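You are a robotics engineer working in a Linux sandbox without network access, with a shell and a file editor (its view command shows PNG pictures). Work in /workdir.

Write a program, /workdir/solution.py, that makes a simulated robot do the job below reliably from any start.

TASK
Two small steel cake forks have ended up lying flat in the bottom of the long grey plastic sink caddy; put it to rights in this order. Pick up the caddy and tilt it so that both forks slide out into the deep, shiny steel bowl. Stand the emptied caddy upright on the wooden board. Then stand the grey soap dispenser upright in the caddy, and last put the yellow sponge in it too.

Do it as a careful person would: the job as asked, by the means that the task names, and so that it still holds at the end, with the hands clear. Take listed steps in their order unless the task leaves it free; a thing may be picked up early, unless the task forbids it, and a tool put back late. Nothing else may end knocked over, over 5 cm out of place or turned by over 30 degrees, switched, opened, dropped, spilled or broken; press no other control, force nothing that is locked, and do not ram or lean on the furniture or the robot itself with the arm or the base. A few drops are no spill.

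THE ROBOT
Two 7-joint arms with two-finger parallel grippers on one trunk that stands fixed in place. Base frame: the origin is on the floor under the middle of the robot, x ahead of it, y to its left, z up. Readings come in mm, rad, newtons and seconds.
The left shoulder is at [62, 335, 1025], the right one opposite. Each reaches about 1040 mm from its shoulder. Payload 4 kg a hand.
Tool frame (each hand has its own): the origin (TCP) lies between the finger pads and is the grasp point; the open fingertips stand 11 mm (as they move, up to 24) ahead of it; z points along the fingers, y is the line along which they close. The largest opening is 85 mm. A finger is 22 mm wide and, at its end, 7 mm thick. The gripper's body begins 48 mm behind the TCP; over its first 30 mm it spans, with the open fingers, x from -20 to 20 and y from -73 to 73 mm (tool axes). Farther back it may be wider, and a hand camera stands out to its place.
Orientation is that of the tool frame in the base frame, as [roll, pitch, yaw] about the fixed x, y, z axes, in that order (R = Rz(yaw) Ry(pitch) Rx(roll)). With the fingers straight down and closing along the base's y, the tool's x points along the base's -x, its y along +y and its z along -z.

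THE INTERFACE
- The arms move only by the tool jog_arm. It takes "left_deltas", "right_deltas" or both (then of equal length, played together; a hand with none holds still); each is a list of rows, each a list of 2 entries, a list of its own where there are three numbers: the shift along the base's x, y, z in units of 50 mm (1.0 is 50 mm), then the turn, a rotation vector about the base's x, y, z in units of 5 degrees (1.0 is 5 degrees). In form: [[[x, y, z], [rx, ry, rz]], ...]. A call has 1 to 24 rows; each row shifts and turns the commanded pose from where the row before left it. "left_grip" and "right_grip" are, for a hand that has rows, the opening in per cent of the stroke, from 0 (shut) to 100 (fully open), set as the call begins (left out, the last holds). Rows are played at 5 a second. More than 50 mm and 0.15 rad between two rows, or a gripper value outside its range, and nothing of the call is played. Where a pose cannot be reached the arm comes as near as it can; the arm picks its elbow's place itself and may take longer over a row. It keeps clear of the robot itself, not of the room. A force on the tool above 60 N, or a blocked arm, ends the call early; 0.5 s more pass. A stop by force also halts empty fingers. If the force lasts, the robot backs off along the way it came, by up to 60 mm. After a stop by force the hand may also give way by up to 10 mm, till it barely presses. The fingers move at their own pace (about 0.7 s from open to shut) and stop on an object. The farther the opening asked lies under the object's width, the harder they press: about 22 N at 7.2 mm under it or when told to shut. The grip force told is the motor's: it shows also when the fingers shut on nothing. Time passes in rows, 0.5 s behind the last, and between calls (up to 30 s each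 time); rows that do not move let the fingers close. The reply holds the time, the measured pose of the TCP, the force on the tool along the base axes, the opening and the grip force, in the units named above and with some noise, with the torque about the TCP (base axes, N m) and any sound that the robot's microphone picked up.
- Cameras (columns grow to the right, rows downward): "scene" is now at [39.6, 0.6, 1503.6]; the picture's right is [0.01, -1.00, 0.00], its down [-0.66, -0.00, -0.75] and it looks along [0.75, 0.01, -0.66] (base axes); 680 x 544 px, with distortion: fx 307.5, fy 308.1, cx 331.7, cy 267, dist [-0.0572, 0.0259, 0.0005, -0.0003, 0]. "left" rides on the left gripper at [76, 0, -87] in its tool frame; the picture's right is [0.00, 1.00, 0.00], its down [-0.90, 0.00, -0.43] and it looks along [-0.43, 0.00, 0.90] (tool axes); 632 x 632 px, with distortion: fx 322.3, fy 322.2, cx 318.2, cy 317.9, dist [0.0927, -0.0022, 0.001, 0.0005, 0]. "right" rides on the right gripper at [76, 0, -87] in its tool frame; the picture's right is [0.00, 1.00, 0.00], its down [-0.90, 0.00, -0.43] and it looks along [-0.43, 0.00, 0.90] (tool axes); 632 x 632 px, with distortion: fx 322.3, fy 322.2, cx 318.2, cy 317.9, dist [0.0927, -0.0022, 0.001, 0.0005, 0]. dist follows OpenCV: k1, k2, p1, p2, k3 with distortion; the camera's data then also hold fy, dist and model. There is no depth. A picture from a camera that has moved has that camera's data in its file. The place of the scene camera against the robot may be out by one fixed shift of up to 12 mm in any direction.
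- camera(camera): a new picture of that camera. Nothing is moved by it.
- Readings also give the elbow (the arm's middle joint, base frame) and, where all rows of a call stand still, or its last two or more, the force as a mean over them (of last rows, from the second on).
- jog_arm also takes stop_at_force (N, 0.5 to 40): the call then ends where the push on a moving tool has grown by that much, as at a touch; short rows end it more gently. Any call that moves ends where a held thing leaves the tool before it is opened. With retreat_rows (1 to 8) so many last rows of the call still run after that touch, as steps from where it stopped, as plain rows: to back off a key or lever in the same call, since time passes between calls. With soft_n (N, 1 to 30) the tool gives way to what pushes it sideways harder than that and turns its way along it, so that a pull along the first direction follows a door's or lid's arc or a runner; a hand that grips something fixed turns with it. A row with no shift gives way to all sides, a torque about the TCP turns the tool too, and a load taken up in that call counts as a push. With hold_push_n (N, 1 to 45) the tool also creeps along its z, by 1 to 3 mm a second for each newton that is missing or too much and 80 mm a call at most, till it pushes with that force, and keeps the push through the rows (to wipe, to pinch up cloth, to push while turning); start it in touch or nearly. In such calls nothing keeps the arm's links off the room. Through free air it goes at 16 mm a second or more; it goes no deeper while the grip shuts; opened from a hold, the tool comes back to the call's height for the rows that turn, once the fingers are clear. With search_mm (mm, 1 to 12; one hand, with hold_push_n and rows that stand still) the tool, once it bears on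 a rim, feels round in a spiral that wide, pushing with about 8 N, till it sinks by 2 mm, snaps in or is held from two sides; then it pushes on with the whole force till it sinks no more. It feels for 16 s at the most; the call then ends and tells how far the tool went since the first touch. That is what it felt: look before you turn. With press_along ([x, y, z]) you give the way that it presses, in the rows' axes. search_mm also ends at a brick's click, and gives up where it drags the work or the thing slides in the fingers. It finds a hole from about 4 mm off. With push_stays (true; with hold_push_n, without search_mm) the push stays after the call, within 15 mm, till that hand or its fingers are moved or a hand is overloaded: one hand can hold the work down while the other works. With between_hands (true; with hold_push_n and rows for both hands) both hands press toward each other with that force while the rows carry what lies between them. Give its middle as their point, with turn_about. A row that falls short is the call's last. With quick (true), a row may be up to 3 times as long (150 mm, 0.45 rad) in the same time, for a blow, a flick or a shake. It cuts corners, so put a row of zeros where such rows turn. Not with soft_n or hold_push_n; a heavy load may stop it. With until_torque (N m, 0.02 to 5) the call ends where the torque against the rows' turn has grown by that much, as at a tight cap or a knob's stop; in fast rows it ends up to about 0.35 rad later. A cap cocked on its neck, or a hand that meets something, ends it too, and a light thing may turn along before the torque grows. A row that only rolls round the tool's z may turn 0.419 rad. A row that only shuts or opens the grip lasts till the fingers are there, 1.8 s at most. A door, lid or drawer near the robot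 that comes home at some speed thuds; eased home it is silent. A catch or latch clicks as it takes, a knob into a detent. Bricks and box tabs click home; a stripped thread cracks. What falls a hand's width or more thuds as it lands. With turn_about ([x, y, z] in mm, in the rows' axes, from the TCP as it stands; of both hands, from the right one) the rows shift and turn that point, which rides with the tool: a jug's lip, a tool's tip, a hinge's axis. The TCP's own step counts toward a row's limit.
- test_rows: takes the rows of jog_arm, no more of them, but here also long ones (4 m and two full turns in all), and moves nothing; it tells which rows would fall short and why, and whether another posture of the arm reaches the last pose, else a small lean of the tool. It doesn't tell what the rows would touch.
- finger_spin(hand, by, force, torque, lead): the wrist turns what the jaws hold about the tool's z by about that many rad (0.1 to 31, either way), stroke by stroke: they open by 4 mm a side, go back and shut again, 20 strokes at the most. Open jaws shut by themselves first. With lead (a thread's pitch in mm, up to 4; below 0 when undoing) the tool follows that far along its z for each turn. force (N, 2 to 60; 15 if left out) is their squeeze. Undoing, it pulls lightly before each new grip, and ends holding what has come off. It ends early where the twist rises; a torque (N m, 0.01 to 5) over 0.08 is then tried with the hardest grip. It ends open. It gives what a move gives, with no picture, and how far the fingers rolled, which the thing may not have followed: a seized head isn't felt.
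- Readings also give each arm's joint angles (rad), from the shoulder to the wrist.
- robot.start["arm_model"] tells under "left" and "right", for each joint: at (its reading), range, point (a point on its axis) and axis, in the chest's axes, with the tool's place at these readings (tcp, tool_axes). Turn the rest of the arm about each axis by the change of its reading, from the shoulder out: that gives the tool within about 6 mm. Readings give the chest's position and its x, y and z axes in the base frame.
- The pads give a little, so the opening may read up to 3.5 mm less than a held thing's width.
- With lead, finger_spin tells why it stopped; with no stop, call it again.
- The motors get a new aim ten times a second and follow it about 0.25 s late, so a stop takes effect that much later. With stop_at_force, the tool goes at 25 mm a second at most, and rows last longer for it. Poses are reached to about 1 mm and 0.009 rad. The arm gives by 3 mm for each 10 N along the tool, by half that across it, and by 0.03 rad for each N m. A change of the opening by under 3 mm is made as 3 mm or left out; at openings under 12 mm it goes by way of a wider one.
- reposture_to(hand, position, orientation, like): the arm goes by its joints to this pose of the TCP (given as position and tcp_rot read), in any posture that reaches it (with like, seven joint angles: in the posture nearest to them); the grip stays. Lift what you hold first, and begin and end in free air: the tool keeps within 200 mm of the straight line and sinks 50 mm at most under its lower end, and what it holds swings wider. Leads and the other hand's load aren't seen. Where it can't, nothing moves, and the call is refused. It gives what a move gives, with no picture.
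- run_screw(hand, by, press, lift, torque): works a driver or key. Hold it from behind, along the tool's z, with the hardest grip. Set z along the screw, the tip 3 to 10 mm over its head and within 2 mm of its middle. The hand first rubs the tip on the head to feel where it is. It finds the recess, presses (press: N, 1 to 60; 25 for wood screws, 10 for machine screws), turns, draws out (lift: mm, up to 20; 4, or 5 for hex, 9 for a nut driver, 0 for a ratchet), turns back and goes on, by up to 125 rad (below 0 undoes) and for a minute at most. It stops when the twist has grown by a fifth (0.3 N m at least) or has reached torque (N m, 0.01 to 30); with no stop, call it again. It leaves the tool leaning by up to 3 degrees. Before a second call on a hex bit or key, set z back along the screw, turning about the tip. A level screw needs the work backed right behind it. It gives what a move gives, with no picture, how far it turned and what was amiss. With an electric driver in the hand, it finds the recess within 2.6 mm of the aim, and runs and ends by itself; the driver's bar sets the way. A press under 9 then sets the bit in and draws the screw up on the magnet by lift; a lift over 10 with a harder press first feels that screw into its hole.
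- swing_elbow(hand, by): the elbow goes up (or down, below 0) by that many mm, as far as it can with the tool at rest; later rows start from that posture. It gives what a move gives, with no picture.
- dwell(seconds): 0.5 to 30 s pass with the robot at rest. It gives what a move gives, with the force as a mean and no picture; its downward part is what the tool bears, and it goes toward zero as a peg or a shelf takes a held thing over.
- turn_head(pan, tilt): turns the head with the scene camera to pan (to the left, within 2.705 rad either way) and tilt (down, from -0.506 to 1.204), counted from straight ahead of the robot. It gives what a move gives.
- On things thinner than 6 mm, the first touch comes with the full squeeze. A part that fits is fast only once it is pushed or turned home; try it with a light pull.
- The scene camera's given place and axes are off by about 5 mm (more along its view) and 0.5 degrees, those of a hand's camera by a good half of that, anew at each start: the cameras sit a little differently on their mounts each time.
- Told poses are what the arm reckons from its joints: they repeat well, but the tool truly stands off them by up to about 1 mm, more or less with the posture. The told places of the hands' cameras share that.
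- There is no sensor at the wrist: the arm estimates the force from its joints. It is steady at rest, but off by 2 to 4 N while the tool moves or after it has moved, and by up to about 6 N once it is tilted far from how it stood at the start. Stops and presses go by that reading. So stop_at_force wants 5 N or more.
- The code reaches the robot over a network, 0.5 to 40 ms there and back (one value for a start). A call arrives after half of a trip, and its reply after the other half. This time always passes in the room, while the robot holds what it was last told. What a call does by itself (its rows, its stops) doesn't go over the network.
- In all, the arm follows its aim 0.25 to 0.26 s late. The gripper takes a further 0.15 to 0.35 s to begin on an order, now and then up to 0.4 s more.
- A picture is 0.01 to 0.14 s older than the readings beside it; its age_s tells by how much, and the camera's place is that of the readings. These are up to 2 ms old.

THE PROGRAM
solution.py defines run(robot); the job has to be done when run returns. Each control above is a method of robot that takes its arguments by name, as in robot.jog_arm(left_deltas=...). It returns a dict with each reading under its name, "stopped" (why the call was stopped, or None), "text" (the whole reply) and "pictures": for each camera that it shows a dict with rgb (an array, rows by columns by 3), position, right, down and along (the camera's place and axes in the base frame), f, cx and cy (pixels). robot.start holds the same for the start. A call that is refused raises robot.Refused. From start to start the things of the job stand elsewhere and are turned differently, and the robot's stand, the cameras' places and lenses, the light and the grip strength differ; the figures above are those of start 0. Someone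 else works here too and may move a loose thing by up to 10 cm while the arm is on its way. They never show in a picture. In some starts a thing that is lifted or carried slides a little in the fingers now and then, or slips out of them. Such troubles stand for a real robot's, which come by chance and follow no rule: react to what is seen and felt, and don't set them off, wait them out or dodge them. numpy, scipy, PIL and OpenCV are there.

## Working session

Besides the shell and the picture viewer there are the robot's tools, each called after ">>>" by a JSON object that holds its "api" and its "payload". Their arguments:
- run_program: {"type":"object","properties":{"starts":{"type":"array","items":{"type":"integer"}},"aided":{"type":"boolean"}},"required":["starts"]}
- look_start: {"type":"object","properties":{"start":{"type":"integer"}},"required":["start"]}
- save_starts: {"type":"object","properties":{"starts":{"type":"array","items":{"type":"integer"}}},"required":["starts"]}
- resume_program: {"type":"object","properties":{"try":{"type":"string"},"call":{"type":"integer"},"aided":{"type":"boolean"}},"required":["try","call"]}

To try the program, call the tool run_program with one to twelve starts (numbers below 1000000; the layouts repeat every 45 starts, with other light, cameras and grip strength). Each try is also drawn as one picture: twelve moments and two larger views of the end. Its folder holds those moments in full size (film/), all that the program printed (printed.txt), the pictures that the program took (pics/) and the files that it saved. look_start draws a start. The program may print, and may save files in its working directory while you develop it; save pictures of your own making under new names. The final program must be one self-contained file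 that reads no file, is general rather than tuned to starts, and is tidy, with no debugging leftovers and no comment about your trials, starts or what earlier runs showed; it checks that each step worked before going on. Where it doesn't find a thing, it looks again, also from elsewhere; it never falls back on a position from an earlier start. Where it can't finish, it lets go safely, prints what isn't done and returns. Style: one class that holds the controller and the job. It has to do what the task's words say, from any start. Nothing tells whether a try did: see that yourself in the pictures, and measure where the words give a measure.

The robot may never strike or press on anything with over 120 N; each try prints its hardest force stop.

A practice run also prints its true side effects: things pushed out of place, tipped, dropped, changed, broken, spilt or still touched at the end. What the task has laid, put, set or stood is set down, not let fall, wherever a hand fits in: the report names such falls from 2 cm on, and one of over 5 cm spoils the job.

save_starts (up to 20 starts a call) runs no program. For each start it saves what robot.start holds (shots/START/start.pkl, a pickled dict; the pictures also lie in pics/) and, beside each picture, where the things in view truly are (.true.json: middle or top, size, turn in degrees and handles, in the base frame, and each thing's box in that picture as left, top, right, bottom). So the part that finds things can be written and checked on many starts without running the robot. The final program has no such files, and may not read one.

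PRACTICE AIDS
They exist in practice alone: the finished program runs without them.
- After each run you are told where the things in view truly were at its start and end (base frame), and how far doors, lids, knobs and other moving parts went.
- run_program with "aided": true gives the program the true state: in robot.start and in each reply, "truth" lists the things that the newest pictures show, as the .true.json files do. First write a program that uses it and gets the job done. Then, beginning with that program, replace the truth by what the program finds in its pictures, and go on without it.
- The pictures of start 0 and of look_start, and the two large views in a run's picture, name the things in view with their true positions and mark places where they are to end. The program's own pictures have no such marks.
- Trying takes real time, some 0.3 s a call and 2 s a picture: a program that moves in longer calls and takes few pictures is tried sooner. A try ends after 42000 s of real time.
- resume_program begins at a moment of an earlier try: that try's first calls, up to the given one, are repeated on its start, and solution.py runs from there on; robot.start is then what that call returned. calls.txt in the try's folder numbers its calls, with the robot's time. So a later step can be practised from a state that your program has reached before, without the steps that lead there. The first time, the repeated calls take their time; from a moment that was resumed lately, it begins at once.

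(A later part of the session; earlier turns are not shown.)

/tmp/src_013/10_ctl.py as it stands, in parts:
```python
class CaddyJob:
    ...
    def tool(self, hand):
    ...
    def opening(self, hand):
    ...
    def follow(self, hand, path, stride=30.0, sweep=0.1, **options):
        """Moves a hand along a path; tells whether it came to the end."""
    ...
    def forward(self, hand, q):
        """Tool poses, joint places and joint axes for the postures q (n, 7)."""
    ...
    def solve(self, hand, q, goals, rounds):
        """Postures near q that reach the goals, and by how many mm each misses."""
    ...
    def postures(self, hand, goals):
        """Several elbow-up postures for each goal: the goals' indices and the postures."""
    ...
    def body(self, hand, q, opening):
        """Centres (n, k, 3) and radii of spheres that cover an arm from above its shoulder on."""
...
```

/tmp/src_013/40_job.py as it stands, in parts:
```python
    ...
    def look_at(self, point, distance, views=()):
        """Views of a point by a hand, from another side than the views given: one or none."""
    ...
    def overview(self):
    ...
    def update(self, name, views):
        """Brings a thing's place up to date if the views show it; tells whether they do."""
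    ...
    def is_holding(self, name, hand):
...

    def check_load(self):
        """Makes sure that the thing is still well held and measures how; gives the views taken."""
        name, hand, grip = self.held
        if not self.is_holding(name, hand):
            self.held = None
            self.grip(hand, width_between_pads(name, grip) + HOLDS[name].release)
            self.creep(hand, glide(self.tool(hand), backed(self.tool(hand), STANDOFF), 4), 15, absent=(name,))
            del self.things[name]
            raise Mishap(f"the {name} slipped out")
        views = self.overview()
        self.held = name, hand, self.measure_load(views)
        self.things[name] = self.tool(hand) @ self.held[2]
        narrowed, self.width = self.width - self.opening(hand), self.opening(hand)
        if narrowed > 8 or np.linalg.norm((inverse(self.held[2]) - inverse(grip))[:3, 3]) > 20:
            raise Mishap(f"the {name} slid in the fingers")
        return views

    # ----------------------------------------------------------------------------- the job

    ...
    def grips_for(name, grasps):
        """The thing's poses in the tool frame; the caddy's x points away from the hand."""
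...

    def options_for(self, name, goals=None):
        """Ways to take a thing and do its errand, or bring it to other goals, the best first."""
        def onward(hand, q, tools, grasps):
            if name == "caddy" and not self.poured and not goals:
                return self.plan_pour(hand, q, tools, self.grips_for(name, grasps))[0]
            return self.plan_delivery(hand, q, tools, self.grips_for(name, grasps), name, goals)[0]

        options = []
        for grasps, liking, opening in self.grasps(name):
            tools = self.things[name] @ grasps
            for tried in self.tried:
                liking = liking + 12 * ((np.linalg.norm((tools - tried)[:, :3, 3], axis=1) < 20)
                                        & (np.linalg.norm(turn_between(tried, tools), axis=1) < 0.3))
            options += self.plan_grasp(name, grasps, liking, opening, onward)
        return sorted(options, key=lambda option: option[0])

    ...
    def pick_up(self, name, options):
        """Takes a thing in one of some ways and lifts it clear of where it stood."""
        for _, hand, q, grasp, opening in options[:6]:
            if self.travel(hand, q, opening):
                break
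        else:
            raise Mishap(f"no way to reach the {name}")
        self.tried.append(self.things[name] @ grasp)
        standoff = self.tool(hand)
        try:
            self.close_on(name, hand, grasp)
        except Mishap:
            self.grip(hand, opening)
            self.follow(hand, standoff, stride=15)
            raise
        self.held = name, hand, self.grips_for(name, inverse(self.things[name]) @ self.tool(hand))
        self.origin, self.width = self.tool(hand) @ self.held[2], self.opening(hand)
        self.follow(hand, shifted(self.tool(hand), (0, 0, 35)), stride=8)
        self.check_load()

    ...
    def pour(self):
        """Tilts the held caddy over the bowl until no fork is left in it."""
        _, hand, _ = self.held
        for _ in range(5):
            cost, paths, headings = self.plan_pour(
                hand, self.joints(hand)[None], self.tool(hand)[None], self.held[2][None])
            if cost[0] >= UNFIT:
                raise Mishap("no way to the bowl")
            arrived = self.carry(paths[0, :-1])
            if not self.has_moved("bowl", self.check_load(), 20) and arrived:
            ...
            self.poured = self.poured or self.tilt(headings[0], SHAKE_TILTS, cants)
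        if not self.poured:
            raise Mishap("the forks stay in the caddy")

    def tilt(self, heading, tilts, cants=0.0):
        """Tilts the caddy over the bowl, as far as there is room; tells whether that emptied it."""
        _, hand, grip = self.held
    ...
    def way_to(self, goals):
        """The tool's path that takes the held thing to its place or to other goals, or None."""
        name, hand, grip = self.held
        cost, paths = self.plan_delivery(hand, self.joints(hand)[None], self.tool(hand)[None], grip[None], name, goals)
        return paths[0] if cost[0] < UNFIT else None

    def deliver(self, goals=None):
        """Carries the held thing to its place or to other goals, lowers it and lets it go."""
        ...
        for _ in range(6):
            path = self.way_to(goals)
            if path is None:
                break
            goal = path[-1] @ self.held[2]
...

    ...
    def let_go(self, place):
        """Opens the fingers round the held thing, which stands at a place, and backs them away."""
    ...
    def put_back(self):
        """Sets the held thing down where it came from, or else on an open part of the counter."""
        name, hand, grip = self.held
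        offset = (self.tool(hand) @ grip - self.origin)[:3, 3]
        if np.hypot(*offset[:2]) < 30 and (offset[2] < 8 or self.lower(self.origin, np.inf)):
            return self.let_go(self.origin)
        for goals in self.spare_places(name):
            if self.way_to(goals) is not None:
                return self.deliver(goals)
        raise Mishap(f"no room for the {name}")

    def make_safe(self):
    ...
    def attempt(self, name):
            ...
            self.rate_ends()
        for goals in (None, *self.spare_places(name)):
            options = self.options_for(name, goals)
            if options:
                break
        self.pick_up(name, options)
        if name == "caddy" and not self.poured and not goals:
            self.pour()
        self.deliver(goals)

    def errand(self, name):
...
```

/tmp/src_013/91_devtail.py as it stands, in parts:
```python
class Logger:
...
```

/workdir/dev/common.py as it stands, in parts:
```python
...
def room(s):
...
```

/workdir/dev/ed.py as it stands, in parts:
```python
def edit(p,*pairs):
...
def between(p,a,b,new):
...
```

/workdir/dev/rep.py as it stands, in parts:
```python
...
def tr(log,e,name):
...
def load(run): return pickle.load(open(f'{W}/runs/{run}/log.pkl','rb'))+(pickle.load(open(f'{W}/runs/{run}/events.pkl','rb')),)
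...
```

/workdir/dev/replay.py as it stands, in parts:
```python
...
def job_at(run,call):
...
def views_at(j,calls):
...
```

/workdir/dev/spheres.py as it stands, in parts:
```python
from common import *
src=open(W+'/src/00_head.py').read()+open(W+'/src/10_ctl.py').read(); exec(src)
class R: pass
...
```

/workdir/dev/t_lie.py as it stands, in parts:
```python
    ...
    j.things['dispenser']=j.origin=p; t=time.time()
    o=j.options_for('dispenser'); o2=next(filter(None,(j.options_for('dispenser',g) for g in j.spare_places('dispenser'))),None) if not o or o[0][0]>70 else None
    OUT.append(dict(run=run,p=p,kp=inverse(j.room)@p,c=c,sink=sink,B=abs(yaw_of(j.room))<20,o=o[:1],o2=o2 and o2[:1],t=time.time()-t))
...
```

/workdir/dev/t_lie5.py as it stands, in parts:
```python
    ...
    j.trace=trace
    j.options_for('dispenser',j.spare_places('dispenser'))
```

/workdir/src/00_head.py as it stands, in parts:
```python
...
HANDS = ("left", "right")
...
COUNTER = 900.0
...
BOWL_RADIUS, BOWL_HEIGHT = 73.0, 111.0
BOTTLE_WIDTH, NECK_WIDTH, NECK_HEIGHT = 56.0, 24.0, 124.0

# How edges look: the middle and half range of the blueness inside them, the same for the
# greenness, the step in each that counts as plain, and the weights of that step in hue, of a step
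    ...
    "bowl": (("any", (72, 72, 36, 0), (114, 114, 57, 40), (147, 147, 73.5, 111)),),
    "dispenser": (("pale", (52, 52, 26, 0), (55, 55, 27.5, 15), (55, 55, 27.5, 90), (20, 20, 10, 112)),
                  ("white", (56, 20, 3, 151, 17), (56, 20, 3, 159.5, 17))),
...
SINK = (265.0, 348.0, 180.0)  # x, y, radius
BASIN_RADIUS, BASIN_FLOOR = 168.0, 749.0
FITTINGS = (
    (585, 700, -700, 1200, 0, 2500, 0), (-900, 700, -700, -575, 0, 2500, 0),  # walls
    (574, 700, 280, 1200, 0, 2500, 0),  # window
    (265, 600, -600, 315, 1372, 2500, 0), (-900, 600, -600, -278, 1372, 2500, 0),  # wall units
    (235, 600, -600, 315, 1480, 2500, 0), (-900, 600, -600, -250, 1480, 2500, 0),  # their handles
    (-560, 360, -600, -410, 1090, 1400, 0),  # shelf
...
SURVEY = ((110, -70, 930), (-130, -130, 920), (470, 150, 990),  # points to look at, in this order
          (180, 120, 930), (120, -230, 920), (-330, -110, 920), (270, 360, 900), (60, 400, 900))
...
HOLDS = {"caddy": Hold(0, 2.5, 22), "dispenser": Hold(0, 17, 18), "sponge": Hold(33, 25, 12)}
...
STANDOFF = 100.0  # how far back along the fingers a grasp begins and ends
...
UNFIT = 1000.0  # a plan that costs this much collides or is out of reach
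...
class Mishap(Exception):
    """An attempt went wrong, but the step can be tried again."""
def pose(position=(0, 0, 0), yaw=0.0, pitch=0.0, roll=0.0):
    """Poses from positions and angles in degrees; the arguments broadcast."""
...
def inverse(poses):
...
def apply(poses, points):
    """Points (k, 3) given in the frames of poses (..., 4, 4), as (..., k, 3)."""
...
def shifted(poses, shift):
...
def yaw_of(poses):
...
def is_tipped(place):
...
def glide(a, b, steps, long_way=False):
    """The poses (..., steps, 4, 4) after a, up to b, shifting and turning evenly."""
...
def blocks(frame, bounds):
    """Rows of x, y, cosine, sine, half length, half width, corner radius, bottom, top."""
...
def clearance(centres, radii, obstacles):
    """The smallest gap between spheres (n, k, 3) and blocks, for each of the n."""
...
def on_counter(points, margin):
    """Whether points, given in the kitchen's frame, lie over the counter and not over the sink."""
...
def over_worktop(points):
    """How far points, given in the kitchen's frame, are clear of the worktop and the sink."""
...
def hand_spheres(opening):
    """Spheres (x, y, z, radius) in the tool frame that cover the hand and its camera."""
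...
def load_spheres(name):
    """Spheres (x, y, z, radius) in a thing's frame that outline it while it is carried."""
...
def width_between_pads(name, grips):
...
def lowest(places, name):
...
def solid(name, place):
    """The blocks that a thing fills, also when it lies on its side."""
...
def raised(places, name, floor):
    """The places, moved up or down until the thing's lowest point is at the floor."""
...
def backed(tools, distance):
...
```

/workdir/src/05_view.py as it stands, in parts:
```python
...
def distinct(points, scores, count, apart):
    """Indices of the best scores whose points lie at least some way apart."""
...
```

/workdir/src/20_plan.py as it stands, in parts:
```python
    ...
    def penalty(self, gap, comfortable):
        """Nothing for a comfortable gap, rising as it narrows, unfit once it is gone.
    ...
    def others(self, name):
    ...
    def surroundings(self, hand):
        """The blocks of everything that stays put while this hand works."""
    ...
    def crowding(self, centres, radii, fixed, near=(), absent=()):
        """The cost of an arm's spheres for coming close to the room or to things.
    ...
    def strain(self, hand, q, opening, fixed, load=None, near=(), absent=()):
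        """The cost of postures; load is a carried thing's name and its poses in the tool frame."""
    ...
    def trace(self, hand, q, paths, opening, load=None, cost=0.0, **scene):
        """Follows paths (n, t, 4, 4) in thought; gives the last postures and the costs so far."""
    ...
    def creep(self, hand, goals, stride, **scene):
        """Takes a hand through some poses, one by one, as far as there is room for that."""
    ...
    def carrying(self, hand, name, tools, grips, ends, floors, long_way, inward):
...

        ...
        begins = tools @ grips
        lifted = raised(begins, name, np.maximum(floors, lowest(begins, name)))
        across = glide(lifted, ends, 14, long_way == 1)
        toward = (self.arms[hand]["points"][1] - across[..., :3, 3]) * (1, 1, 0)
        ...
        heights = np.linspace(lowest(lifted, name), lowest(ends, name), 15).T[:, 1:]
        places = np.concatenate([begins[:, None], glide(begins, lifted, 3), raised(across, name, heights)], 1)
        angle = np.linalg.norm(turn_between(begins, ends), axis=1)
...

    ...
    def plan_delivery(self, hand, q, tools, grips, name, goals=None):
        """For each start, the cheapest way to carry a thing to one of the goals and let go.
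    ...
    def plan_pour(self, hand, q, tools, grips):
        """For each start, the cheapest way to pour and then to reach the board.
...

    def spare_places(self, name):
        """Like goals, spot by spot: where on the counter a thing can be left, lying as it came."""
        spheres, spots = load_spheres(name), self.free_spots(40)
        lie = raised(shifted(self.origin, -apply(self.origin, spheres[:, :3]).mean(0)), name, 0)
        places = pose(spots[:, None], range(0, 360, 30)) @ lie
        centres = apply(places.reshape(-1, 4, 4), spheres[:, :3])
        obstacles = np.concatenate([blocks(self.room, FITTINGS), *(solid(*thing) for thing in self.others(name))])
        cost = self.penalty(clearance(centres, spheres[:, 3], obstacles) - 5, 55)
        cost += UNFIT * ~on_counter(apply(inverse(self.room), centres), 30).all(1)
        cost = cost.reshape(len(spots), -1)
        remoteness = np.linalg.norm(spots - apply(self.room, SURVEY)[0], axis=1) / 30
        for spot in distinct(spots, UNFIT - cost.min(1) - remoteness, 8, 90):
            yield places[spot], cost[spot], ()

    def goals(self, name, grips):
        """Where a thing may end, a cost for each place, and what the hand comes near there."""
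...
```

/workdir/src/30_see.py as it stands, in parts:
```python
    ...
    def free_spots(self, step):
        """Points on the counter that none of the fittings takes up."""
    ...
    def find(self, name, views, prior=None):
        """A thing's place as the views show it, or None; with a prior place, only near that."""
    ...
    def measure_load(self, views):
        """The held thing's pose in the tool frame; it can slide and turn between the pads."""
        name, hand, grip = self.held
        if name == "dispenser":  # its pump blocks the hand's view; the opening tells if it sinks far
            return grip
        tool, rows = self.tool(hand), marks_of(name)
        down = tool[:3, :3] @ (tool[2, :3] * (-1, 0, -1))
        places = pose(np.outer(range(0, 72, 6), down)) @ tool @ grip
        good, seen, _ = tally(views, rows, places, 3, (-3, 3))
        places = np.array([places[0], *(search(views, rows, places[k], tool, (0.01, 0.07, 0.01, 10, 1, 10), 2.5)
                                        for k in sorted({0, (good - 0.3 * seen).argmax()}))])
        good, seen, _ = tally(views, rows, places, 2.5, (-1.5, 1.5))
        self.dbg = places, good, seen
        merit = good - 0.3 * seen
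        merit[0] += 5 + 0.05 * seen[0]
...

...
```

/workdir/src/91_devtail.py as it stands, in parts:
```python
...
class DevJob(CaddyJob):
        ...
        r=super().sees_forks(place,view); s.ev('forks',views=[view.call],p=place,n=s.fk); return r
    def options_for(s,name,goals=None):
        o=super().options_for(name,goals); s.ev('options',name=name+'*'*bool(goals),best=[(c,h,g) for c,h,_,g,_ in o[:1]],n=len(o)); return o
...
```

```bash
cd /workdir/dev; export OMP_NUM_THREADS=1; python - <<'E'
from ed import *
between('src/20_plan.py','    def spare_places','    def goals','''    def spare_places(self, name):
        """Like goals, for each of some spots on the counter where a thing can be left as it came."""
        spheres, spots = load_spheres(name), self.free_spots(40)
        lie = raised(shifted(self.origin, -apply(self.origin, spheres[:, :3]).mean(0)), name, 0)
        places = pose(spots[:, None], range(20, 360, 40)) @ lie
        centres = apply(places.reshape(-1, 4, 4), spheres[:, :3])
        obstacles = [blocks(self.room, FITTINGS), *(solid(*thing) for thing in self.others(name))]
        cost = self.penalty(clearance(centres, spheres[:, 3], np.concatenate(obstacles)) - 5, 55)
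        cost += UNFIT * ~on_counter(apply(inverse(self.room), centres), 30).all(1)
        cost += np.linalg.norm(centres.mean(1) - apply(self.room, SURVEY)[0], axis=1) / 30
        cost = cost.reshape(len(spots), -1) + self.random.uniform(0, 3, places.shape[1])
        return [(places[spot], cost[spot], ()) for spot in distinct(spots, 1 / cost.min(1), 8, 90)]

''')
between('src/40_job.py','    def check_load','    # ----------------------------------------------------------------------------- the job','''    def hangs_by_neck(self):
        name, hand, _ = self.held
        return name == "dispenser" and self.opening(hand) < NECK_WIDTH + 2 and not is_tipped(self.things[name])

    def check_load(self):
        """Makes sure that the thing is still well held and measures how; gives the views taken."""
        name, hand, grip = self.held
        if not self.is_holding(name, hand):
            self.held = None
            self.grip(hand, width_between_pads(name, grip) + HOLDS[name].release)
            self.creep(hand, glide(self.tool(hand), backed(self.tool(hand), STANDOFF), 4), 15, absent=(name,))
            del self.things[name]
            raise Mishap(f"the {name} slipped out")
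        views = self.overview()
        self.held = name, hand, self.measure_load(views)
        self.things[name], self.width = self.tool(hand) @ self.held[2], self.opening(hand)
        if np.linalg.norm((inverse(self.held[2]) - inverse(grip))[:3, 3]) > 20 and not self.hangs_by_neck():
            raise Mishap(f"the {name} slid in the fingers")
        return views

''')
edit('src/30_see.py',('''        if name == "dispenser":  # its pump blocks the hand's view; the opening tells if it sinks far
            return grip
''','''        if name == "dispenser":  # its pump blocks the hand's view, but the opening tells if it sank far
            sunk = np.interp(self.opening(hand), *NARROWING) - inverse(grip)[2, 3]
            return grip @ pose((0, 0, -sunk)) if self.opening(hand) < self.width - 3 else grip
'''))
edit('src/00_head.py',('''BOTTLE_WIDTH, NECK_WIDTH, NECK_HEIGHT = 56.0, 24.0, 124.0
''','''BOTTLE_WIDTH, NECK_WIDTH, NECK_HEIGHT = 56.0, 24.0, 124.0
NARROWING = ((25, 26, 52), (136, 120, 102))  # openings of the fingers round the bottle, and how high up
'''))
edit('src/40_job.py',
('''    def options_for(self, name, goals=None):
        """Ways to take a thing and do its errand, or bring it to other goals, the best first."""
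        def onward(hand, q, tools, grasps):
            if name == "caddy" and not self.poured and not goals:
                return self.plan_pour(hand, q, tools, self.grips_for(name, grasps))[0]
            return self.plan_delivery(hand, q, tools, self.grips_for(name, grasps), name, goals)[0]
''','''    def options_for(self, name, spares=()):
        """Ways to take a thing and do its errand, or bring it to a spare place, the best first."""
        def onward(hand, q, tools, grasps):
            start = hand, q, tools, self.grips_for(name, grasps)
            if name == "caddy" and not self.poured and not spares:
                return self.plan_pour(*start)[0]
            return np.min([self.plan_delivery(*start, name, goals)[0] for goals in spares or [None]], axis=0)
'''),
('''        if not self.poured:
            raise Mishap("the forks stay in the caddy")
''','''        if not self.poured:
            raise Mishap("the forks stay in the caddy")
        clear = shifted(self.tool(hand), pose(yaw=headings[0])[:3, 0] * -30)  # of a fork that leans on the lip
        self.creep(hand, [clear], 6, load=("caddy", self.held[2]))
'''),
('''        """The tool's path that takes the held thing to its place or to other goals, or None."""''','''        """The cost and the tool's path to take the held thing to its place or to other goals."""'''),
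('''        return paths[0] if cost[0] < UNFIT else None
''','''        return cost[0], paths[0]
'''),
('''            path = self.way_to(goals)
            if path is None:
''','''            cost, path = self.way_to(goals)
            if cost >= UNFIT:
'''),
('''        name, hand, grip = self.held
        self.things[name], self.origin, self.held = place, place, None
        self.grip(hand, width_between_pads(name, grip) + HOLDS[name].release)
        self.follow(hand, backed(self.tool(hand), STANDOFF), stride=15)
''','''        name, hand, grip = self.held
        if self.hangs_by_neck():  # the nozzle may rest on a finger
            self.grip(hand, self.opening(hand) + 6)
            self.follow(hand, shifted(self.tool(hand), (0, 0, -14)), stride=3, stop_at_force=6)
        self.things[name], self.origin, self.held = place, place, None
        self.grip(hand, max(width_between_pads(name, grip), self.width) + HOLDS[name].release)
        self.follow(hand, backed(self.tool(hand), STANDOFF), stride=15)

    def set_aside(self):
        """Sets the held thing down on the open part of the counter that is easiest to get to."""
        self.deliver(min(self.spare_places(self.held[0]), key=lambda goals: self.way_to(goals)[0]))
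'''),
('''        """Sets the held thing down where it came from, or else on an open part of the counter."""
        name, hand, grip = self.held
''','''        """Sets the held thing down where it came from, if it is still over that place, or else aside."""
        _, hand, grip = self.held
'''),
('''            return self.let_go(self.origin)
        for goals in self.spare_places(name):
            if self.way_to(goals) is not None:
                return self.deliver(goals)
        raise Mishap(f"no room for the {name}")
''','''            self.let_go(self.origin)
        else:
            self.set_aside()
'''),
('''        for goals in (None, *self.spare_places(name)):
            options = self.options_for(name, goals)
            if options:
                break
        self.pick_up(name, options)
        if name == "caddy" and not self.poured and not goals:
            self.pour()
        self.deliver(goals)
''','''        options = self.options_for(name)
        if not options:
            self.pick_up(name, self.options_for(name, self.spare_places(name)))
            return self.set_aside()
        self.pick_up(name, options)
        if name == "caddy" and not self.poured:
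            self.pour()
        self.deliver()
'''))
edit('src/91_devtail.py',('def options_for(s,name,goals=None)','def options_for(s,name,goals=())'))
edit('dev/t_lie.py',("next(filter(None,(j.options_for('dispenser',g) for g in j.spare_places('dispenser'))),None)","j.options_for('dispenser',j.spare_places('dispenser'))"),('z=770','z=749'))
E
cat > t_ly.py <<'E'
from replay import *
for run in sys.argv[1:]:
    log,notes,E=load(run); out=[]
    for e in E:
        if e['kind']!='find' or e['name']!='dispenser': continue
        t=tr(log,e,'dispenser')
        if t is None or t['tilt']<20: continue
        j=job_at(run,e['call']); j.things=dict(e['things']); V=views_at(j,e['views']); prior=e['prior']
        if prior is not None and 'last' in dir() and is_tipped(prior): prior=last
        j.dbg=None; p=j.find('dispenser',V,prior); P,s=j.dbg; d=np.linalg.norm(apply(P,[(0,0,62.5)])[:,0]-t['centre'],axis=1)
        if p is not None: last=p
        out.append(f"{e['call']}v{len(V)}{'p' if prior is not None else ''}: {s.max():.2f}{'' if p is not None else ' MISS'} e{d[s.argmax()]:.0f} f{s[d>25].max(initial=0):.2f}")
    print(run,' | '.join(out))
E
python t_ly.py 013_start59 013_start65 012_start54 > /tmp/o0 & python t_ly.py 013_start68 012_start51 > /tmp/o1; wait; cat /tmp/o0 /tmp/o1
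```

```text
013_start59 108v4: 0.56 e2 f0.43 | 116v1p: 0.60 e1 f0.50 | 118v1p: 0.62 e1 f0.57 | 145v4p: 0.14 MISS e360 f0.14 | 154v1p: 0.37 MISS e480 f0.37 | 156v1p: 0.25 MISS e391 f0.25 | 167v4p: 0.15 MISS e368 f0.15 | 176v1p: -0.01 MISS e438 f0.00 | 178v1p: -0.01 MISS e438 f0.00 | 189v4p: 0.13 MISS e361 f0.13 | 197v1p: 0.23 MISS e390 f0.23 | 208v4p: 0.15 MISS e371 f0.15 | 213v1p: 0.33 MISS e474 f0.33 | 224v4p: 0.15 MISS e354 f0.15 | 229v1p: 0.27 MISS e448 f0.27 | 231v1p: 0.34 MISS e446 f0.34 | 251v4: 0.52 e1 f0.33 | 256v1p: 0.58 e1 f0.43 | 258v1p: 0.55 e1 f0.37
013_start65 
012_start54 122v4p: 0.59 e1 f0.23 | 129v1p: 0.67 e1 f0.48 | 131v1p: 0.62 e1 f0.48
013_start68 118v4: 0.59 e3 f0.45 | 123v1: 0.49 MISS e3 f0.41 | 126v2: 0.49 MISS e3 f0.41 | 134v2: 0.52 e3 f0.40 | 143v4p: 0.60 e2 f0.23 | 152v4p: 0.59 e2 f0.42 | 162v4p: 0.59 e1 f0.41 | 171v4p: 0.60 e1 f0.41 | 179v4p: 0.59 e2 f0.41 | 187v4p: 0.59 e2 f0.24 | 195v4p: 0.65 e2 f0.41
012_start51 108v4: 0.60 e3 f0.29 | 117v4p: 0.66 e3 f0.38 | 126v4p: 0.66 e3 f0.30 | 135v4p: 0.65 e3 f0.32 | 145v4p: 0.65 e3 f0.36 | 154v4p: 0.65 e2 f0.36 | 162v4p: 0.65 e2 f0.26 | 172v4p: 0.65 e3 f0.36
```

```bash
cd /workdir/dev; export OMP_NUM_THREADS=1; sed -i "s/if prior is not None and 'last' in dir() and is_tipped(prior): prior=last/if prior is not None and 'last' in dir() and is_tipped(prior) and np.linalg.norm((last-prior)[:3,3])<40: prior=last/; s/f{s\[d>25\].max(initial=0):.2f}\")/f{s[d>25].max(initial=0):.2f}t{tilt_of(P[np.where(d>25,s,-1).argmax()]):.0f}d{d[np.where(d>25,s,-1).argmax()]:.0f} sp{np.degrees(np.arctan2(P[s.argmax()][2,0],P[s.argmax()][2,1])):.0f}\")/" t_ly.py; python t_ly.py 013_start59
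```

```text
013_start59 108v4: 0.56 e2 f0.43t90d36 sp70 | 116v1p: 0.60 e1 f0.50t90d30 sp70 | 118v1p: 0.62 e1 f0.57t90d33 sp70 | 145v4p: 0.54 e2 f0.30t0d37 sp78 | 154v1p: 0.57 e2 f0.46t90d111 sp78 | 156v1p: 0.45 MISS e45 f0.45t90d45 sp-90 | 167v4p: 0.56 e2 f0.26t0d140 sp78 | 176v1p: 0.61 e2 f0.43t90d31 sp78 | 178v1p: 0.60 e2 f0.53t0d39 sp78 | 189v4p: 0.55 e2 f0.32t0d39 sp78 | 197v1p: 0.60 e2 f0.48t0d41 sp78 | 208v4p: 0.57 e2 f0.26t0d141 sp78 | 213v1p: 0.54 e2 f0.44t90d101 sp78 | 224v4p: 0.57 e2 f0.28t0d142 sp78 | 229v1p: 0.64 e3 f0.43t90d27 sp78 | 231v1p: 0.57 e3 f0.44t90d34 sp78 | 251v4: 0.52 e1 f0.33t90d207 sp80 | 256v1p: 0.58 e1 f0.43t90d36 sp80 | 258v1p: 0.55 e1 f0.37t90d42 sp80
```

```bash
cd /workdir/dev; export OMP_NUM_THREADS=1; python - <<'E'
from replay import *
for run,c in(('013_start68',118),('013_start59',108),('012_start51',108)):
    log,notes,E=load(run); e=[e for e in E if e['kind']=='find' and e['name']=='dispenser' and e['call']==c][0]
    j=job_at(run,c); j.things=dict(e['things']); j.poured=True; p=j.find('dispenser',views_at(j,e['views'])); j.things['dispenser']=j.origin=p
    t=time.time(); o=j.options_for('dispenser'); print(run,(inverse(j.room)@p)[:3,2:].T.round(2).tolist(),len(o),[(round(x[0]),x[1],x[4]) for x in o[:2]],time.time()-t)
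    t=time.time(); o=j.options_for('dispenser',j.spare_places('dispenser')); print('   staged',len(o),[(round(x[0]),x[1],x[4]) for x in o[:2]],time.time()-t)
    s=''
    for grasps,liking,opening in j.grasps('dispenser'):
        sp=hand_spheres(opening); T=p@grasps; cnt=np.zeros(4,int)
        for hand in HANDS:
            r=j.crowding(apply(T,sp[:,:3]),sp[:,3],j.surroundings(hand),('dispenser',)); F=T[r<UNFIT]; cnt[0]=len(F)
            i,q=j.postures(hand,F); cnt[1]+=len(set(i))
            if len(i): c=j.strain(hand,q,opening,j.surroundings(hand),near=('dispenser',)); cnt[2]+=len(set(i[c<UNFIT]))
            i,q=j.postures(hand,backed(F,100))
            if len(i): _,c=j.trace(hand,q,glide(backed(F[i],100),F[i],5),opening,near=('dispenser',)); cnt[3]+=len(set(i[c<UNFIT]))
        s+=f' | {cnt}'
    print(s)
E
```

```text
013_start68 [[-0.43, 0.9, 0.0], [363.98, 252.16, 777.36]] 0 [] 0.8405313491821289
   staged 0 [] 2.4269440174102783
 | [63 63 63 55] | [46 46 46 28]
013_start59 [[0.52, -0.85, 0.0], [436.21, 160.42, 926.9]] 0 [] 0.5131168365478516
   staged 3 [(36, 'right', 72), (36, 'right', 72)] 2.147937059402466
 | [128  33  33  26] | [19  1  1  0]
012_start51 [[0.05, -1.0, 0.0], [534.38, 253.75, 928.31]] 0 [] 0.2278907299041748
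   staged 0 [] 0.27591443061828613
 | [12  0  0  0] | [2 0 0 0]
```

```bash
cd /workdir/dev; export OMP_NUM_THREADS=1; cat > why.py <<'E'
from replay import *
import collections
NF=['wall','wall2','window','unit','unit2','handle','handle2','shelf','rack','spoons','bowls','glasses','glass','jug','cup','tap','tap2','spout','lever','lever2','plant','cloth','hob','pot']
def why(j,hand,q,opening,load,miss):
    fixed=j.surroundings(hand); C,R=j.body(hand,q,opening); lo,hi=j.arms[hand]['range'].T; out={}
    out['miss']=miss>3
    for k in range(7): out[f'lim{k}']=np.minimum(q-lo,hi-q)[:,k]<0.04
    out['straight']=q[:,3]<.3; out['elbow']=C[:,4,2]<1120
    out['top']=(over_worktop(apply(inverse(j.room),C))-R-np.where(R>10,6,1)).min(1)<0
    nf=len(FITTINGS)
    if load: sp=load_spheres(load[0]); c=apply(j.forward(hand,q)[0]@load[1],sp[:,:3])
    for i in range(len(fixed)):
        nm=NF[i] if i<nf else 'trunk' if i<nf+2 else 'other'
        out[nm]=out.get(nm,False)|(clearance(C,R,fixed[i:i+1])<0)
        if load: out['L'+nm]=out.get('L'+nm,False)|(clearance(c,sp[:,3],fixed[i:i+1])<0)
    for n,p in j.others(load[0] if load else ''):
        out[n]=clearance(C,R,solid(n,p))<0
        if load: out['L'+n]=clearance(c,sp[:,3],solid(n,p))<-3
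    return {k:int(v.sum()) for k,v in out.items() if v.sum()}
def spy(j):
    tr=j.trace; cnt=collections.Counter()
    def trace(hand,q,paths,opening,load=None,cost=0.0,**scene):
        tot=np.zeros(len(q))+cost
        for k in range(paths.shape[1]):
            was=tot<UNFIT
            q2,tot=tr(hand,q,paths[:,k:k+1],opening,load,tot,**scene); died=was&(tot>=UNFIT)
            if died.any() and load:
                _,miss=j.solve(hand,q[died],paths[died,k],3)
                cnt.update({(f'lift{k} ' if k<3 and paths.shape[1]>3 else '')+a:b for a,b in why(j,hand,q2[died],opening,(load[0],load[1][died]),miss).items()})
            q=q2
        return q,tot
    j.trace=trace; return cnt
E
python - <<'E'
from why import *
for run,c in(('013_start68',118),('013_start59',108)):
    log,notes,E=load(run); e=[e for e in E if e['kind']=='find' and e['name']=='dispenser' and e['call']==c][0]
    j=job_at(run,c); j.things=dict(e['things']); j.poured=True; p=j.find('dispenser',views_at(j,e['views'])); j.things['dispenser']=j.origin=p
    cnt=spy(j); j.options_for('dispenser'); print(cnt.most_common(12)); cnt.clear(); sp=j.spare_places('dispenser'); print([apply(inverse(j.room),g[0][:,:3,3]).mean(0)[:2].round().tolist() for g in sp]); j.options_for('dispenser',sp); print(cnt.most_common(12))
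E
```

```text
[('lift1 spout', 1896), ('lift0 spout', 1464), ('lift1 tap2', 888), ('lift2 spout', 96), ('lift0 tap2', 72), ('lift1 unit', 72), ('lift2 unit', 48), ('lift2 tap2', 48), ('lift2 Lspout', 48), ('lift0 miss', 24), ('lift1 miss', 24), ('lift1 lim6', 24)]
[[90.0, -90.0], [170.0, -170.0], [170.0, -10.0], [90.0, -250.0], [250.0, 70.0], [370.0, 110.0], [50.0, -410.0], [490.0, 110.0]]
[('lift1 spout', 9640), ('lift0 spout', 7232), ('lift1 tap2', 4520), ('lift2 spout', 552), ('lift1 unit', 384), ('lift0 tap2', 324), ('lift2 unit', 276), ('lift2 tap2', 276), ('lift2 Lspout', 276), ('lift2 lim5', 138), ('lift1 miss', 120), ('lift1 lim6', 120)]
[('lift2 unit', 518), ('Lrack', 318), ('lift1 unit', 300), ('spoons', 150), ('Lspoons', 64), ('unit', 30), ('rack', 13), ('miss', 8), ('lim4', 6), ('lim6', 6)]
[[130.0, -90.0], [170.0, -210.0], [50.0, -10.0], [210.0, -10.0], [90.0, -290.0], [50.0, -170.0], [330.0, 110.0], [50.0, -410.0]]
[('lift2 unit', 3106), ('Lrack', 2220), ('lift1 unit', 1720), ('Lspoons', 483), ('spoons', 389), ('lift2 straight', 244), ('lift1 straight', 170), ('Lbowl', 130), ('rack', 86), ('bowl', 86), ('miss', 80), ('lift2 lim3', 80)]
```

```bash
cd /workdir/dev; export OMP_NUM_THREADS=1; python - <<'E'
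from ed import *
edit('src/00_head.py',('''BASIN_RADIUS, BASIN_FLOOR = 168.0, 749.0
''','''BASIN_RADIUS, BASIN_FLOOR = 168.0, 749.0
BASIN_EXIT = (230.0, 310.0, 0.0)  # a thing comes up out of the sink here, clear of the tap
'''))
edit('src/20_plan.py',('''        lifted = raised(begins, name, np.maximum(floors, lowest(begins, name)))
''','''        middles = apply(begins, load_spheres(name)[:, :3]).mean(1)
        free = shifted(begins, (apply(self.room, [BASIN_EXIT]) - middles) * (1, 1, 0) * (middles[:, 2:] < COUNTER - 30))
        lifted = raised(free, name, np.maximum(floors, lowest(begins, name)))
'''),('glide(begins, lifted, 3), raised','glide(free, lifted, 3), raised'))
edit('src/40_job.py',('''        self.follow(hand, shifted(self.tool(hand), (0, 0, 35)), stride=8)
''','''        self.creep(hand, [shifted(self.tool(hand), (0, 0, 35))], 8, near=tuple(self.things), absent=(name,))
'''))
edit('dev/t_lie.py',("*rng.uniform(0,.6); z=749","*rng.uniform(0,.6); z=749"))
E
python - <<'E'
from why import *
for run,c in(('013_start68',118),):
    log,notes,E=load(run); e=[e for e in E if e['kind']=='find' and e['name']=='dispenser' and e['call']==c][0]
    j=job_at(run,c); j.things=dict(e['things']); j.poured=True; p=j.find('dispenser',views_at(j,e['views'])); j.things['dispenser']=j.origin=p
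    cnt=spy(j); o=j.options_for('dispenser'); print(len(o),[(round(x[0]),x[1],x[4]) for x in o[:2]],cnt.most_common(12)); cnt.clear(); sp=j.spare_places('dispenser');  o=j.options_for('dispenser',sp); print(len(o),[(round(x[0]),x[1],x[4]) for x in o[:2]],cnt.most_common(12))
E
cat > t_sink.py <<'E'
from why import *
rng=np.random.default_rng(int(sys.argv[1])); N=int(sys.argv[2])
runs=sorted(os.path.basename(r) for r in glob.glob(W+'/runs/01[123]*'))
for k in range(N):
    run=runs[rng.integers(len(runs))]; log,notes,E=load(run)
    j=job_at(run,[e['call'] for e in E if e['kind']=='options' and e['name']=='dispenser'][0]); j.poured=True
    sp=load_spheres('dispenser')
    while True:
        c=np.array(SINK[:2])+rng.uniform(-140,140,2)
        p=j.room@pose((*c,749),rng.uniform(0,360))@pose((-50,0,28),0,90)@pose(yaw=rng.uniform(55,305))
        C=apply(p,sp[:,:3])[None]
        if (over_worktop(apply(inverse(j.room),C))-sp[:,3]).min()>-8: break
    j.things['dispenser']=j.origin=p
    o=j.options_for('dispenser'); cnt=spy(j); o2=j.options_for('dispenser',j.spare_places('dispenser')) if not o else None
    kp=inverse(j.room)@p
    print('AB'[int(abs(yaw_of(j.room))<20)],c.round(),int(np.degrees(np.arctan2(kp[1,2],kp[0,2]))),[round(x[0]) for x in o[:1]],o2 and [round(x[0]) for x in o2[:1]],cnt.most_common(3) if not o and not o2 else '')
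E
python t_sink.py 0 16 > /tmp/o0 & python t_sink.py 1 16 > /tmp/o1; wait; cat /tmp/o0 /tmp/o1
```

```text
34 [(4, 'left', 72), (5, 'left', 72)] [('miss', 1014), ('Lbowl', 800), ('lim6', 757), ('lim4', 602), ('trunk', 360), ('lift2 lim5', 144), ('bowl', 143), ('lift2 miss', 120), ('lim5', 90), ('lift2 unit', 72), ('lift2 lim6', 48), ('Lboard', 45)]
19 [(9, 'left', 72), (12, 'left', 72)] [('miss', 5671), ('straight', 4987), ('lim3', 3420), ('Lbowl', 3171), ('lim5', 2813), ('lim6', 2289), ('bowl', 2220), ('unit', 2132), ('tap2', 1475), ('lift2 lim5', 938), ('spout', 766), ('lift2 miss', 734)]
A [381. 378.] -97 [26] None 
A [277. 292.] 152 [8] None 
A [313. 389.] -138 [7] None 
A [318. 317.] 48 [39] None 
A [212. 344.] -39 [5] None 
A [225. 368.] 115 [40] None 
A [238. 264.] 32 [6] None 
B [209. 396.] 71 [] [9] 
B [155. 384.] -26 [7] None 
A [264. 356.] -77 [5] None 
A [289. 363.] -68 [5] None 
A [206. 324.] -65 [8] None 
B [228. 363.] -146 [39] None 
A [166. 322.] -32 [8] None 
B [241. 440.] 3 [] [11] 
A [232. 328.] 175 [] [23] 
A [346. 293.] 163 [4] None 
A [238. 265.] 94 [4] None 
B [261. 483.] -13 [] [] []
A [277. 286.] 57 [14] None 
A [157. 383.] -80 [21] None 
A [257. 285.] 2 [18] None 
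B [359. 287.] 77 [] [16] 
B [376. 326.] -147 [13] None 
A [214. 402.] 64 [] [40] 
B [302. 315.] -98 [22] None 
A [277. 263.] -1 [25] None 
A [311. 336.] -148 [9] None 
B [227. 334.] 132 [17] None 
A [182. 287.] 113 [] [] [('lift0 tap2', 10272), ('lift0 spout', 9444), ('lift1 lim5', 4350)]
B [272. 250.] -12 [] [10] 
B [178. 318.] 83 [34] None 
```

```bash
cd /workdir; cat > src/92_mishaps.py <<'E'

class MishapJob(DevJob):
    """Stages mishaps by plain gripper orders, to exercise the recovery code."""
    done=False
    def close_on(s,name,hand,grasp):
        super().close_on(name,hand,grasp)
    def pick_up(s,name,options):
        if name!='dispenser' or s.done: return super().pick_up(name,options)
        s.done=True; mode=MODES[int(abs(s.things['caddy'][0,3])*7+abs(s.things['bowl'][1,3])*3)//40%len(MODES)]; print('STAGED',mode)
        super().pick_up(name,options); _,hand,grip=s.held
        if mode=='neck':
            s.follow(hand,shifted(s.tool(hand),(0,0,-36)),stride=4,stop_at_force=7); s.grip(hand,62); s.follow(hand,shifted(s.tool(hand),(0,0,62)),stride=8); s.grip(hand,0)
            s.follow(hand,shifted(s.tool(hand),(0,0,20)),stride=8); s.check_load()
        else:
            goal=s.things[name].copy(); goal[:3,3]=apply(s.room,[(262+s.random.uniform(-30,30),270,940)])[0]
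            s.follow(hand,goal@inverse(grip),stride=15); s.grip(hand,80); s.check_load()
    def errand(s,name):
        if name=='caddy': s.look_at(apply(s.things['bowl'],[(0,0,60)])[0],270)
        super().errand(name)
        if name=='caddy': s.look_at(apply(s.things['bowl'],[(0,0,60)])[0],270)
MODES=('neck',)
def run(robot):
    import pickle
    L=Logger(robot); job=MishapJob(L)
    try: job.run()
    finally:
        pickle.dump((L.log,L.notes),open('log.pkl','wb')); pickle.dump(L.events,open('events.pkl','wb'))
E
sed -i 's/^final)/test) cat 00_head.py 05_view.py 10_ctl.py 20_plan.py 30_see.py 40_job.py 91_devtail.py 92_mishaps.py ;;\nfinal)/' build.sh; ./build.sh test; python -c "import solution"
```

```text
(no output)
```

>>> {"api": "run_program", "payload": {"starts": [68,69,70,71], "aided": true}}

```text
start 68: the program ran to its end; ended at 334 s after 184 calls; force stops 0; side effects: none; picture: runs/014_start68/film.png
truly, at the start (base frame, mm): sink caddy middle [841.0, -46.0, 927.0], turned -132.0 degrees; small steel mixing bowl middle [646.0, 135.0, 956.0], turned 151.0 degrees; cake fork middle [851.0, -55.0, 907.0], turned -132.0 degrees; sandwich board middle [603.0, -202.0, 906.0], turned 45.0 degrees; washing-up liquid dispenser middle [848.0, 334.0, 962.0], turned -178.0 degrees; sink caddy top [841.0, -46.0, 906.0], turned -132.0 degrees; dish sponge middle [827.0, -191.0, 915.0]
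truly, at the end (base frame, mm): sink caddy middle [604.0, -200.0, 939.0], turned -135.0 degrees; small steel mixing bowl middle [646.0, 135.0, 956.0], turned 151.0 degrees; cake fork middle [644.0, 168.0, 961.0], turned -58.0 degrees; cake fork middle [626.0, 173.0, 965.0], turned -49.0 degrees; sandwich board middle [603.0, -202.0, 906.0], turned 45.0 degrees; washing-up liquid dispenser middle [646.0, -157.0, 980.0], turned 143.0 degrees; sink caddy top [604.0, -200.0, 918.0], turned -135.0 degrees; dish sponge middle [586.0, -220.0, 933.0]; blue dish cloth middle [252.0, 560.0, 916.0], its own corners [[170.0, 519.0, 901.0], [274.0, 482.0, 902.0], [371.0, 554.0, 901.0], [201.0, 667.0, 924.0]], 51% lying open; water glass middle [580.0, -452.0, 963.0], turned -20.0 degrees; black patterned coffee cup middle [378.0, -641.0, 931.0], turned -26.0 degrees; tap spout middle [674.0, 533.0, 1117.0], turned to 0.0 degrees (shut -35.0, open 50.0); glass water jug middle [573.0, -579.0, 1008.0], turned -155.0 degrees; black patterned coffee saucer middle [370.0, -638.0, 908.0], turned -45.0 degrees; soap pump middle [656.0, -145.0, 1072.0], slid to -0.0 (shut 0.0, open 14.0)
truly, parts that move: tap spout turns from -35 (shut) to 50 (open) degrees: 0 at the start, 0 to 0 on the way, 0 at the end; kitchen tap lever turns from 0 (shut) to 48 (open) degrees: -0 at the start, -0 to -0 on the way, -0 at the end; soap pump slides from 0 (shut) to 14 (open) mm: -0 at the start, -0 to -0 on the way, -0 at the end; corner drawer slides from 0 (shut) to 379 (open) mm: 0 at the start, 0 to 0 on the way, 0 at the end; plate wall cupboard door turns from 0 (shut) to 92 (open) degrees: 0 at the start, 0 to 0 on the way, 0 at the end
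STAGED neck

start 69: the program ran to its end; ended at 261 s after 160 calls; force stops 0; side effects: none; picture: runs/014_start69/film.png
truly, at the start (base frame, mm): sink caddy middle [537.0, -591.0, 927.0], turned 131.0 degrees; small steel mixing bowl middle [467.0, -328.0, 956.0], turned 169.0 degrees; cake fork middle [526.0, -600.0, 907.0], turned 131.0 degrees; cake fork middle [548.0, -582.0, 907.0], turned 131.0 degrees; sandwich board middle [200.0, -577.0, 906.0], turned -172.0 degrees; washing-up liquid dispenser middle [916.0, -378.0, 962.0], turned -77.0 degrees; sink caddy top [537.0, -591.0, 906.0], turned 131.0 degrees; dish sponge middle [400.0, -720.0, 915.0]; hob spark button middle [505.0, 375.0, 964.0], slid to -0.0 (shut 0.0, open 3.0); front left hob knob middle [585.0, 375.0, 970.0], turned to 0.0 degrees (shut 0.0, open 160.0); blue dish cloth middle [524.0, 217.0, 916.0], its own corners [[437.0, 247.0, 901.0], [485.0, 147.0, 902.0], [604.0, 129.0, 901.0], [564.0, 329.0, 924.0]], 51% lying open; steel soup pot lid middle [605.0, 555.0, 1089.0], turned -90.0 degrees; back left hob knob middle [670.0, 375.0, 970.0], turned to 0.0 degrees (shut 0.0, open 160.0); steel soup pot middle [605.0, 555.0, 1027.0], turned -90.0 degrees; front right hob knob middle [755.0, 375.0, 970.0], turned to 0.0 degrees (shut 0.0, open 160.0); hob drawer middle [626.0, 379.0, 764.0], slid to 0.0 (shut 0.0, open 379.0)
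truly, at the end (base frame, mm): sink caddy middle [202.0, -576.0, 939.0], turned 9.0 degrees; small steel mixing bowl middle [467.0, -328.0, 956.0], turned 169.0 degrees; cake fork middle [441.0, -315.0, 958.0], turned 14.0 degrees; cake fork middle [470.0, -350.0, 954.0], turned 127.0 degrees; sandwich board middle [200.0, -577.0, 906.0], turned -172.0 degrees; washing-up liquid dispenser middle [142.0, -588.0, 980.0], turned 119.0 degrees; sink caddy top [202.0, -576.0, 918.0], turned 9.0 degrees; dish sponge middle [252.0, -568.0, 933.0]; hob spark button middle [505.0, 375.0, 964.0], slid to -0.0 (shut 0.0, open 3.0); soap pump middle [155.0, -580.0, 1072.0], slid to -0.0 (shut 0.0, open 14.0); front left hob knob middle [585.0, 375.0, 970.0], turned to 0.0 degrees (shut 0.0, open 160.0); steel soup pot lid middle [605.0, 555.0, 1089.0], turned -90.0 degrees; steel soup pot middle [605.0, 555.0, 1027.0], turned -90.0 degrees; blue dish cloth middle [524.0, 217.0, 916.0], its own corners [[437.0, 247.0, 901.0], [485.0, 147.0, 902.0], [604.0, 129.0, 901.0], [564.0, 329.0, 924.0]], 51% lying open; back left hob knob middle [670.0, 375.0, 970.0], turned to 0.0 degrees (shut 0.0, open 160.0)
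truly, parts that move: hob spark button slides from 0 (shut) to 3 (open) mm: -0 at the start, -0 to -0 on the way, -0 at the end; front left hob knob turns from 0 (shut) to 160 (open) degrees: 0 at the start, 0 to 0 on the way, 0 at the end; back left hob knob turns from 0 (shut) to 160 (open) degrees: 0 at the start, 0 to 0 on the way, 0 at the end; front right hob knob turns from 0 (shut) to 160 (open) degrees: 0 at the start, 0 to 0 on the way, 0 at the end; hob drawer slides from 0 (shut) to 379 (open) mm: 0 at the start, 0 to 0 on the way, 0 at the end; tap spout turns from -35 (shut) to 50 (open) degrees: 0 at the start, 0 to 0 on the way, 0 at the end; soap pump slides from 0 (shut) to 14 (open) mm: -0 at the start, -0 to -0 on the way, -0 at the end; kitchen tap lever turns from 0 (shut) to 48 (open) degrees: -0 at the start, -0 to -0 on the way, -0 at the end
STAGED neck

start 70: the program ran to its end; ended at 293 s after 167 calls; force stops 0; side effects: soap bottle tipped; soap bottle on the floor; soap bottle was dropped, not set down; picture: runs/014_start70/film.png
truly, at the start (base frame, mm): sink caddy middle [532.0, -506.0, 927.0], turned -12.0 degrees; small steel mixing bowl middle [477.0, -337.0, 956.0], turned 172.0 degrees; cake fork middle [535.0, -492.0, 907.0], turned -12.0 degrees; cake fork middle [529.0, -520.0, 907.0], turned -12.0 degrees; sandwich board middle [245.0, -626.0, 906.0], turned 165.0 degrees; washing-up liquid dispenser middle [663.0, -354.0, 962.0], turned -162.0 degrees; sink caddy top [532.0, -506.0, 906.0], turned -12.0 degrees; dish sponge middle [400.0, -720.0, 915.0]; hob spark button middle [505.0, 375.0, 964.0], slid to -0.0 (shut 0.0, open 3.0); front left hob knob middle [585.0, 375.0, 970.0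], turned to 0.0 degrees (shut 0.0, open 160.0); blue dish cloth middle [524.0, 217.0, 916.0], its own corners [[437.0, 247.0, 901.0], [485.0, 147.0, 902.0], [604.0, 129.0, 901.0], [564.0, 329.0, 924.0]], 51% lying open; steel soup pot lid middle [605.0, 555.0, 1089.0], turned -90.0 degrees; back left hob knob middle [670.0, 375.0, 970.0], turned to 0.0 degrees (shut 0.0, open 160.0); steel soup pot middle [605.0, 555.0, 1027.0], turned -90.0 degrees; hob drawer middle [626.0, 379.0, 764.0], slid to 0.0 (shut 0.0, open 379.0)
truly, at the end (base frame, mm): sink caddy middle [237.0, -624.0, 939.0], turned -14.0 degrees; small steel mixing bowl middle [477.0, -337.0, 956.0], turned 171.0 degrees; cake fork middle [433.0, -339.0, 965.0], turned 153.0 degrees; cake fork middle [447.0, -304.0, 966.0], turned 130.0 degrees; sandwich board middle [245.0, -626.0, 906.0], turned 165.0 degrees; washing-up liquid dispenser middle [266.0, -70.0, 34.0], turned 8.0 degrees; sink caddy top [237.0, -624.0, 918.0], turned -14.0 degrees; dish sponge middle [400.0, -720.0, 915.0]; blue dish cloth middle [524.0, 217.0, 916.0], its own corners [[437.0, 247.0, 901.0], [485.0, 147.0, 902.0], [604.0, 129.0, 901.0], [564.0, 329.0, 924.0]], 51% lying open
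truly, parts that move: hob spark button slides from 0 (shut) to 3 (open) mm: -0 at the start, -0 to -0 on the way, -0 at the end; front left hob knob turns from 0 (shut) to 160 (open) degrees: 0 at the start, 0 to 0 on the way, 0 at the end; back left hob knob turns from 0 (shut) to 160 (open) degrees: 0 at the start, 0 to 0 on the way, 0 at the end; hob drawer slides from 0 (shut) to 379 (open) mm: 0 at the start, 0 to 0 on the way, 0 at the end; soap pump slides from 0 (shut) to 14 (open) mm: -0 at the start, -0 to -0 on the way, -0 at the end; tap spout turns from -35 (shut) to 50 (open) degrees: 0 at the start, 0 to 0 on the way, 0 at the end; corner drawer slides from 0 (shut) to 379 (open) mm: 0 at the start, 0 to 0 on the way, 0 at the end; kitchen tap lever turns from 0 (shut) to 48 (open) degrees: -0 at the start, -0 to -0 on the way, -0 at the end
STAGED neck
Trying again: the dispenser slid in the fingers.
Not done: cannot find the dispenser

start 71: the program ran to its end; ended at 327 s after 171 calls; force stops 0; side effects: soap bottle tipped; soap bottle was dropped, not set down; picture: runs/014_start71/film.png
truly, at the start (base frame, mm): sink caddy middle [785.0, -58.0, 927.0], turned -129.0 degrees; small steel mixing bowl middle [682.0, 73.0, 956.0], turned 155.0 degrees; cake fork middle [796.0, -67.0, 907.0], turned -129.0 degrees; sandwich board middle [563.0, -287.0, 906.0], turned -135.0 degrees; washing-up liquid dispenser middle [936.0, 413.0, 962.0], turned -48.0 degrees; dish sponge middle [827.0, -191.0, 915.0]
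truly, at the end (base frame, mm): sink caddy middle [563.0, -284.0, 939.0], turned -135.0 degrees; small steel mixing bowl middle [682.0, 65.0, 956.0], turned 160.0 degrees; cake fork middle [679.0, 84.0, 953.0], turned -49.0 degrees; sandwich board middle [563.0, -287.0, 906.0], turned -135.0 degrees; washing-up liquid dispenser middle [542.0, 485.0, 776.0], turned 121.0 degrees; sink caddy top [563.0, -284.0, 918.0], turned -135.0 degrees; dish sponge middle [827.0, -191.0, 915.0]; blue dish cloth middle [252.0, 559.0, 916.0], its own corners [[170.0, 519.0, 901.0], [274.0, 482.0, 902.0], [372.0, 554.0, 901.0], [201.0, 667.0, 924.0]], 51% lying open; water glass middle [580.0, -453.0, 963.0], turned -20.0 degrees; black patterned coffee cup middle [377.0, -641.0, 931.0], turned -26.0 degrees; tap spout middle [675.0, 533.0, 1117.0], turned to 0.0 degrees (shut -35.0, open 50.0); glass water jug middle [572.0, -580.0, 1008.0], turned -155.0 degrees; black patterned coffee saucer middle [370.0, -638.0, 908.0], turned -45.0 degrees
truly, parts that move: tap spout turns from -35 (shut) to 50 (open) degrees: 0 at the start, 0 to 0 on the way, 0 at the end; corner drawer slides from 0 (shut) to 379 (open) mm: 0 at the start, 0 to 0 on the way, 0 at the end; kitchen tap lever turns from 0 (shut) to 48 (open) degrees: -0 at the start, -0 to -0 on the way, -0 at the end; soap pump slides from 0 (shut) to 14 (open) mm: -0 at the start, -0 to -0 on the way, -0 at the end
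STAGED neck
Trying again: cannot set the dispenser down.
Not done: cannot find the dispenser
```

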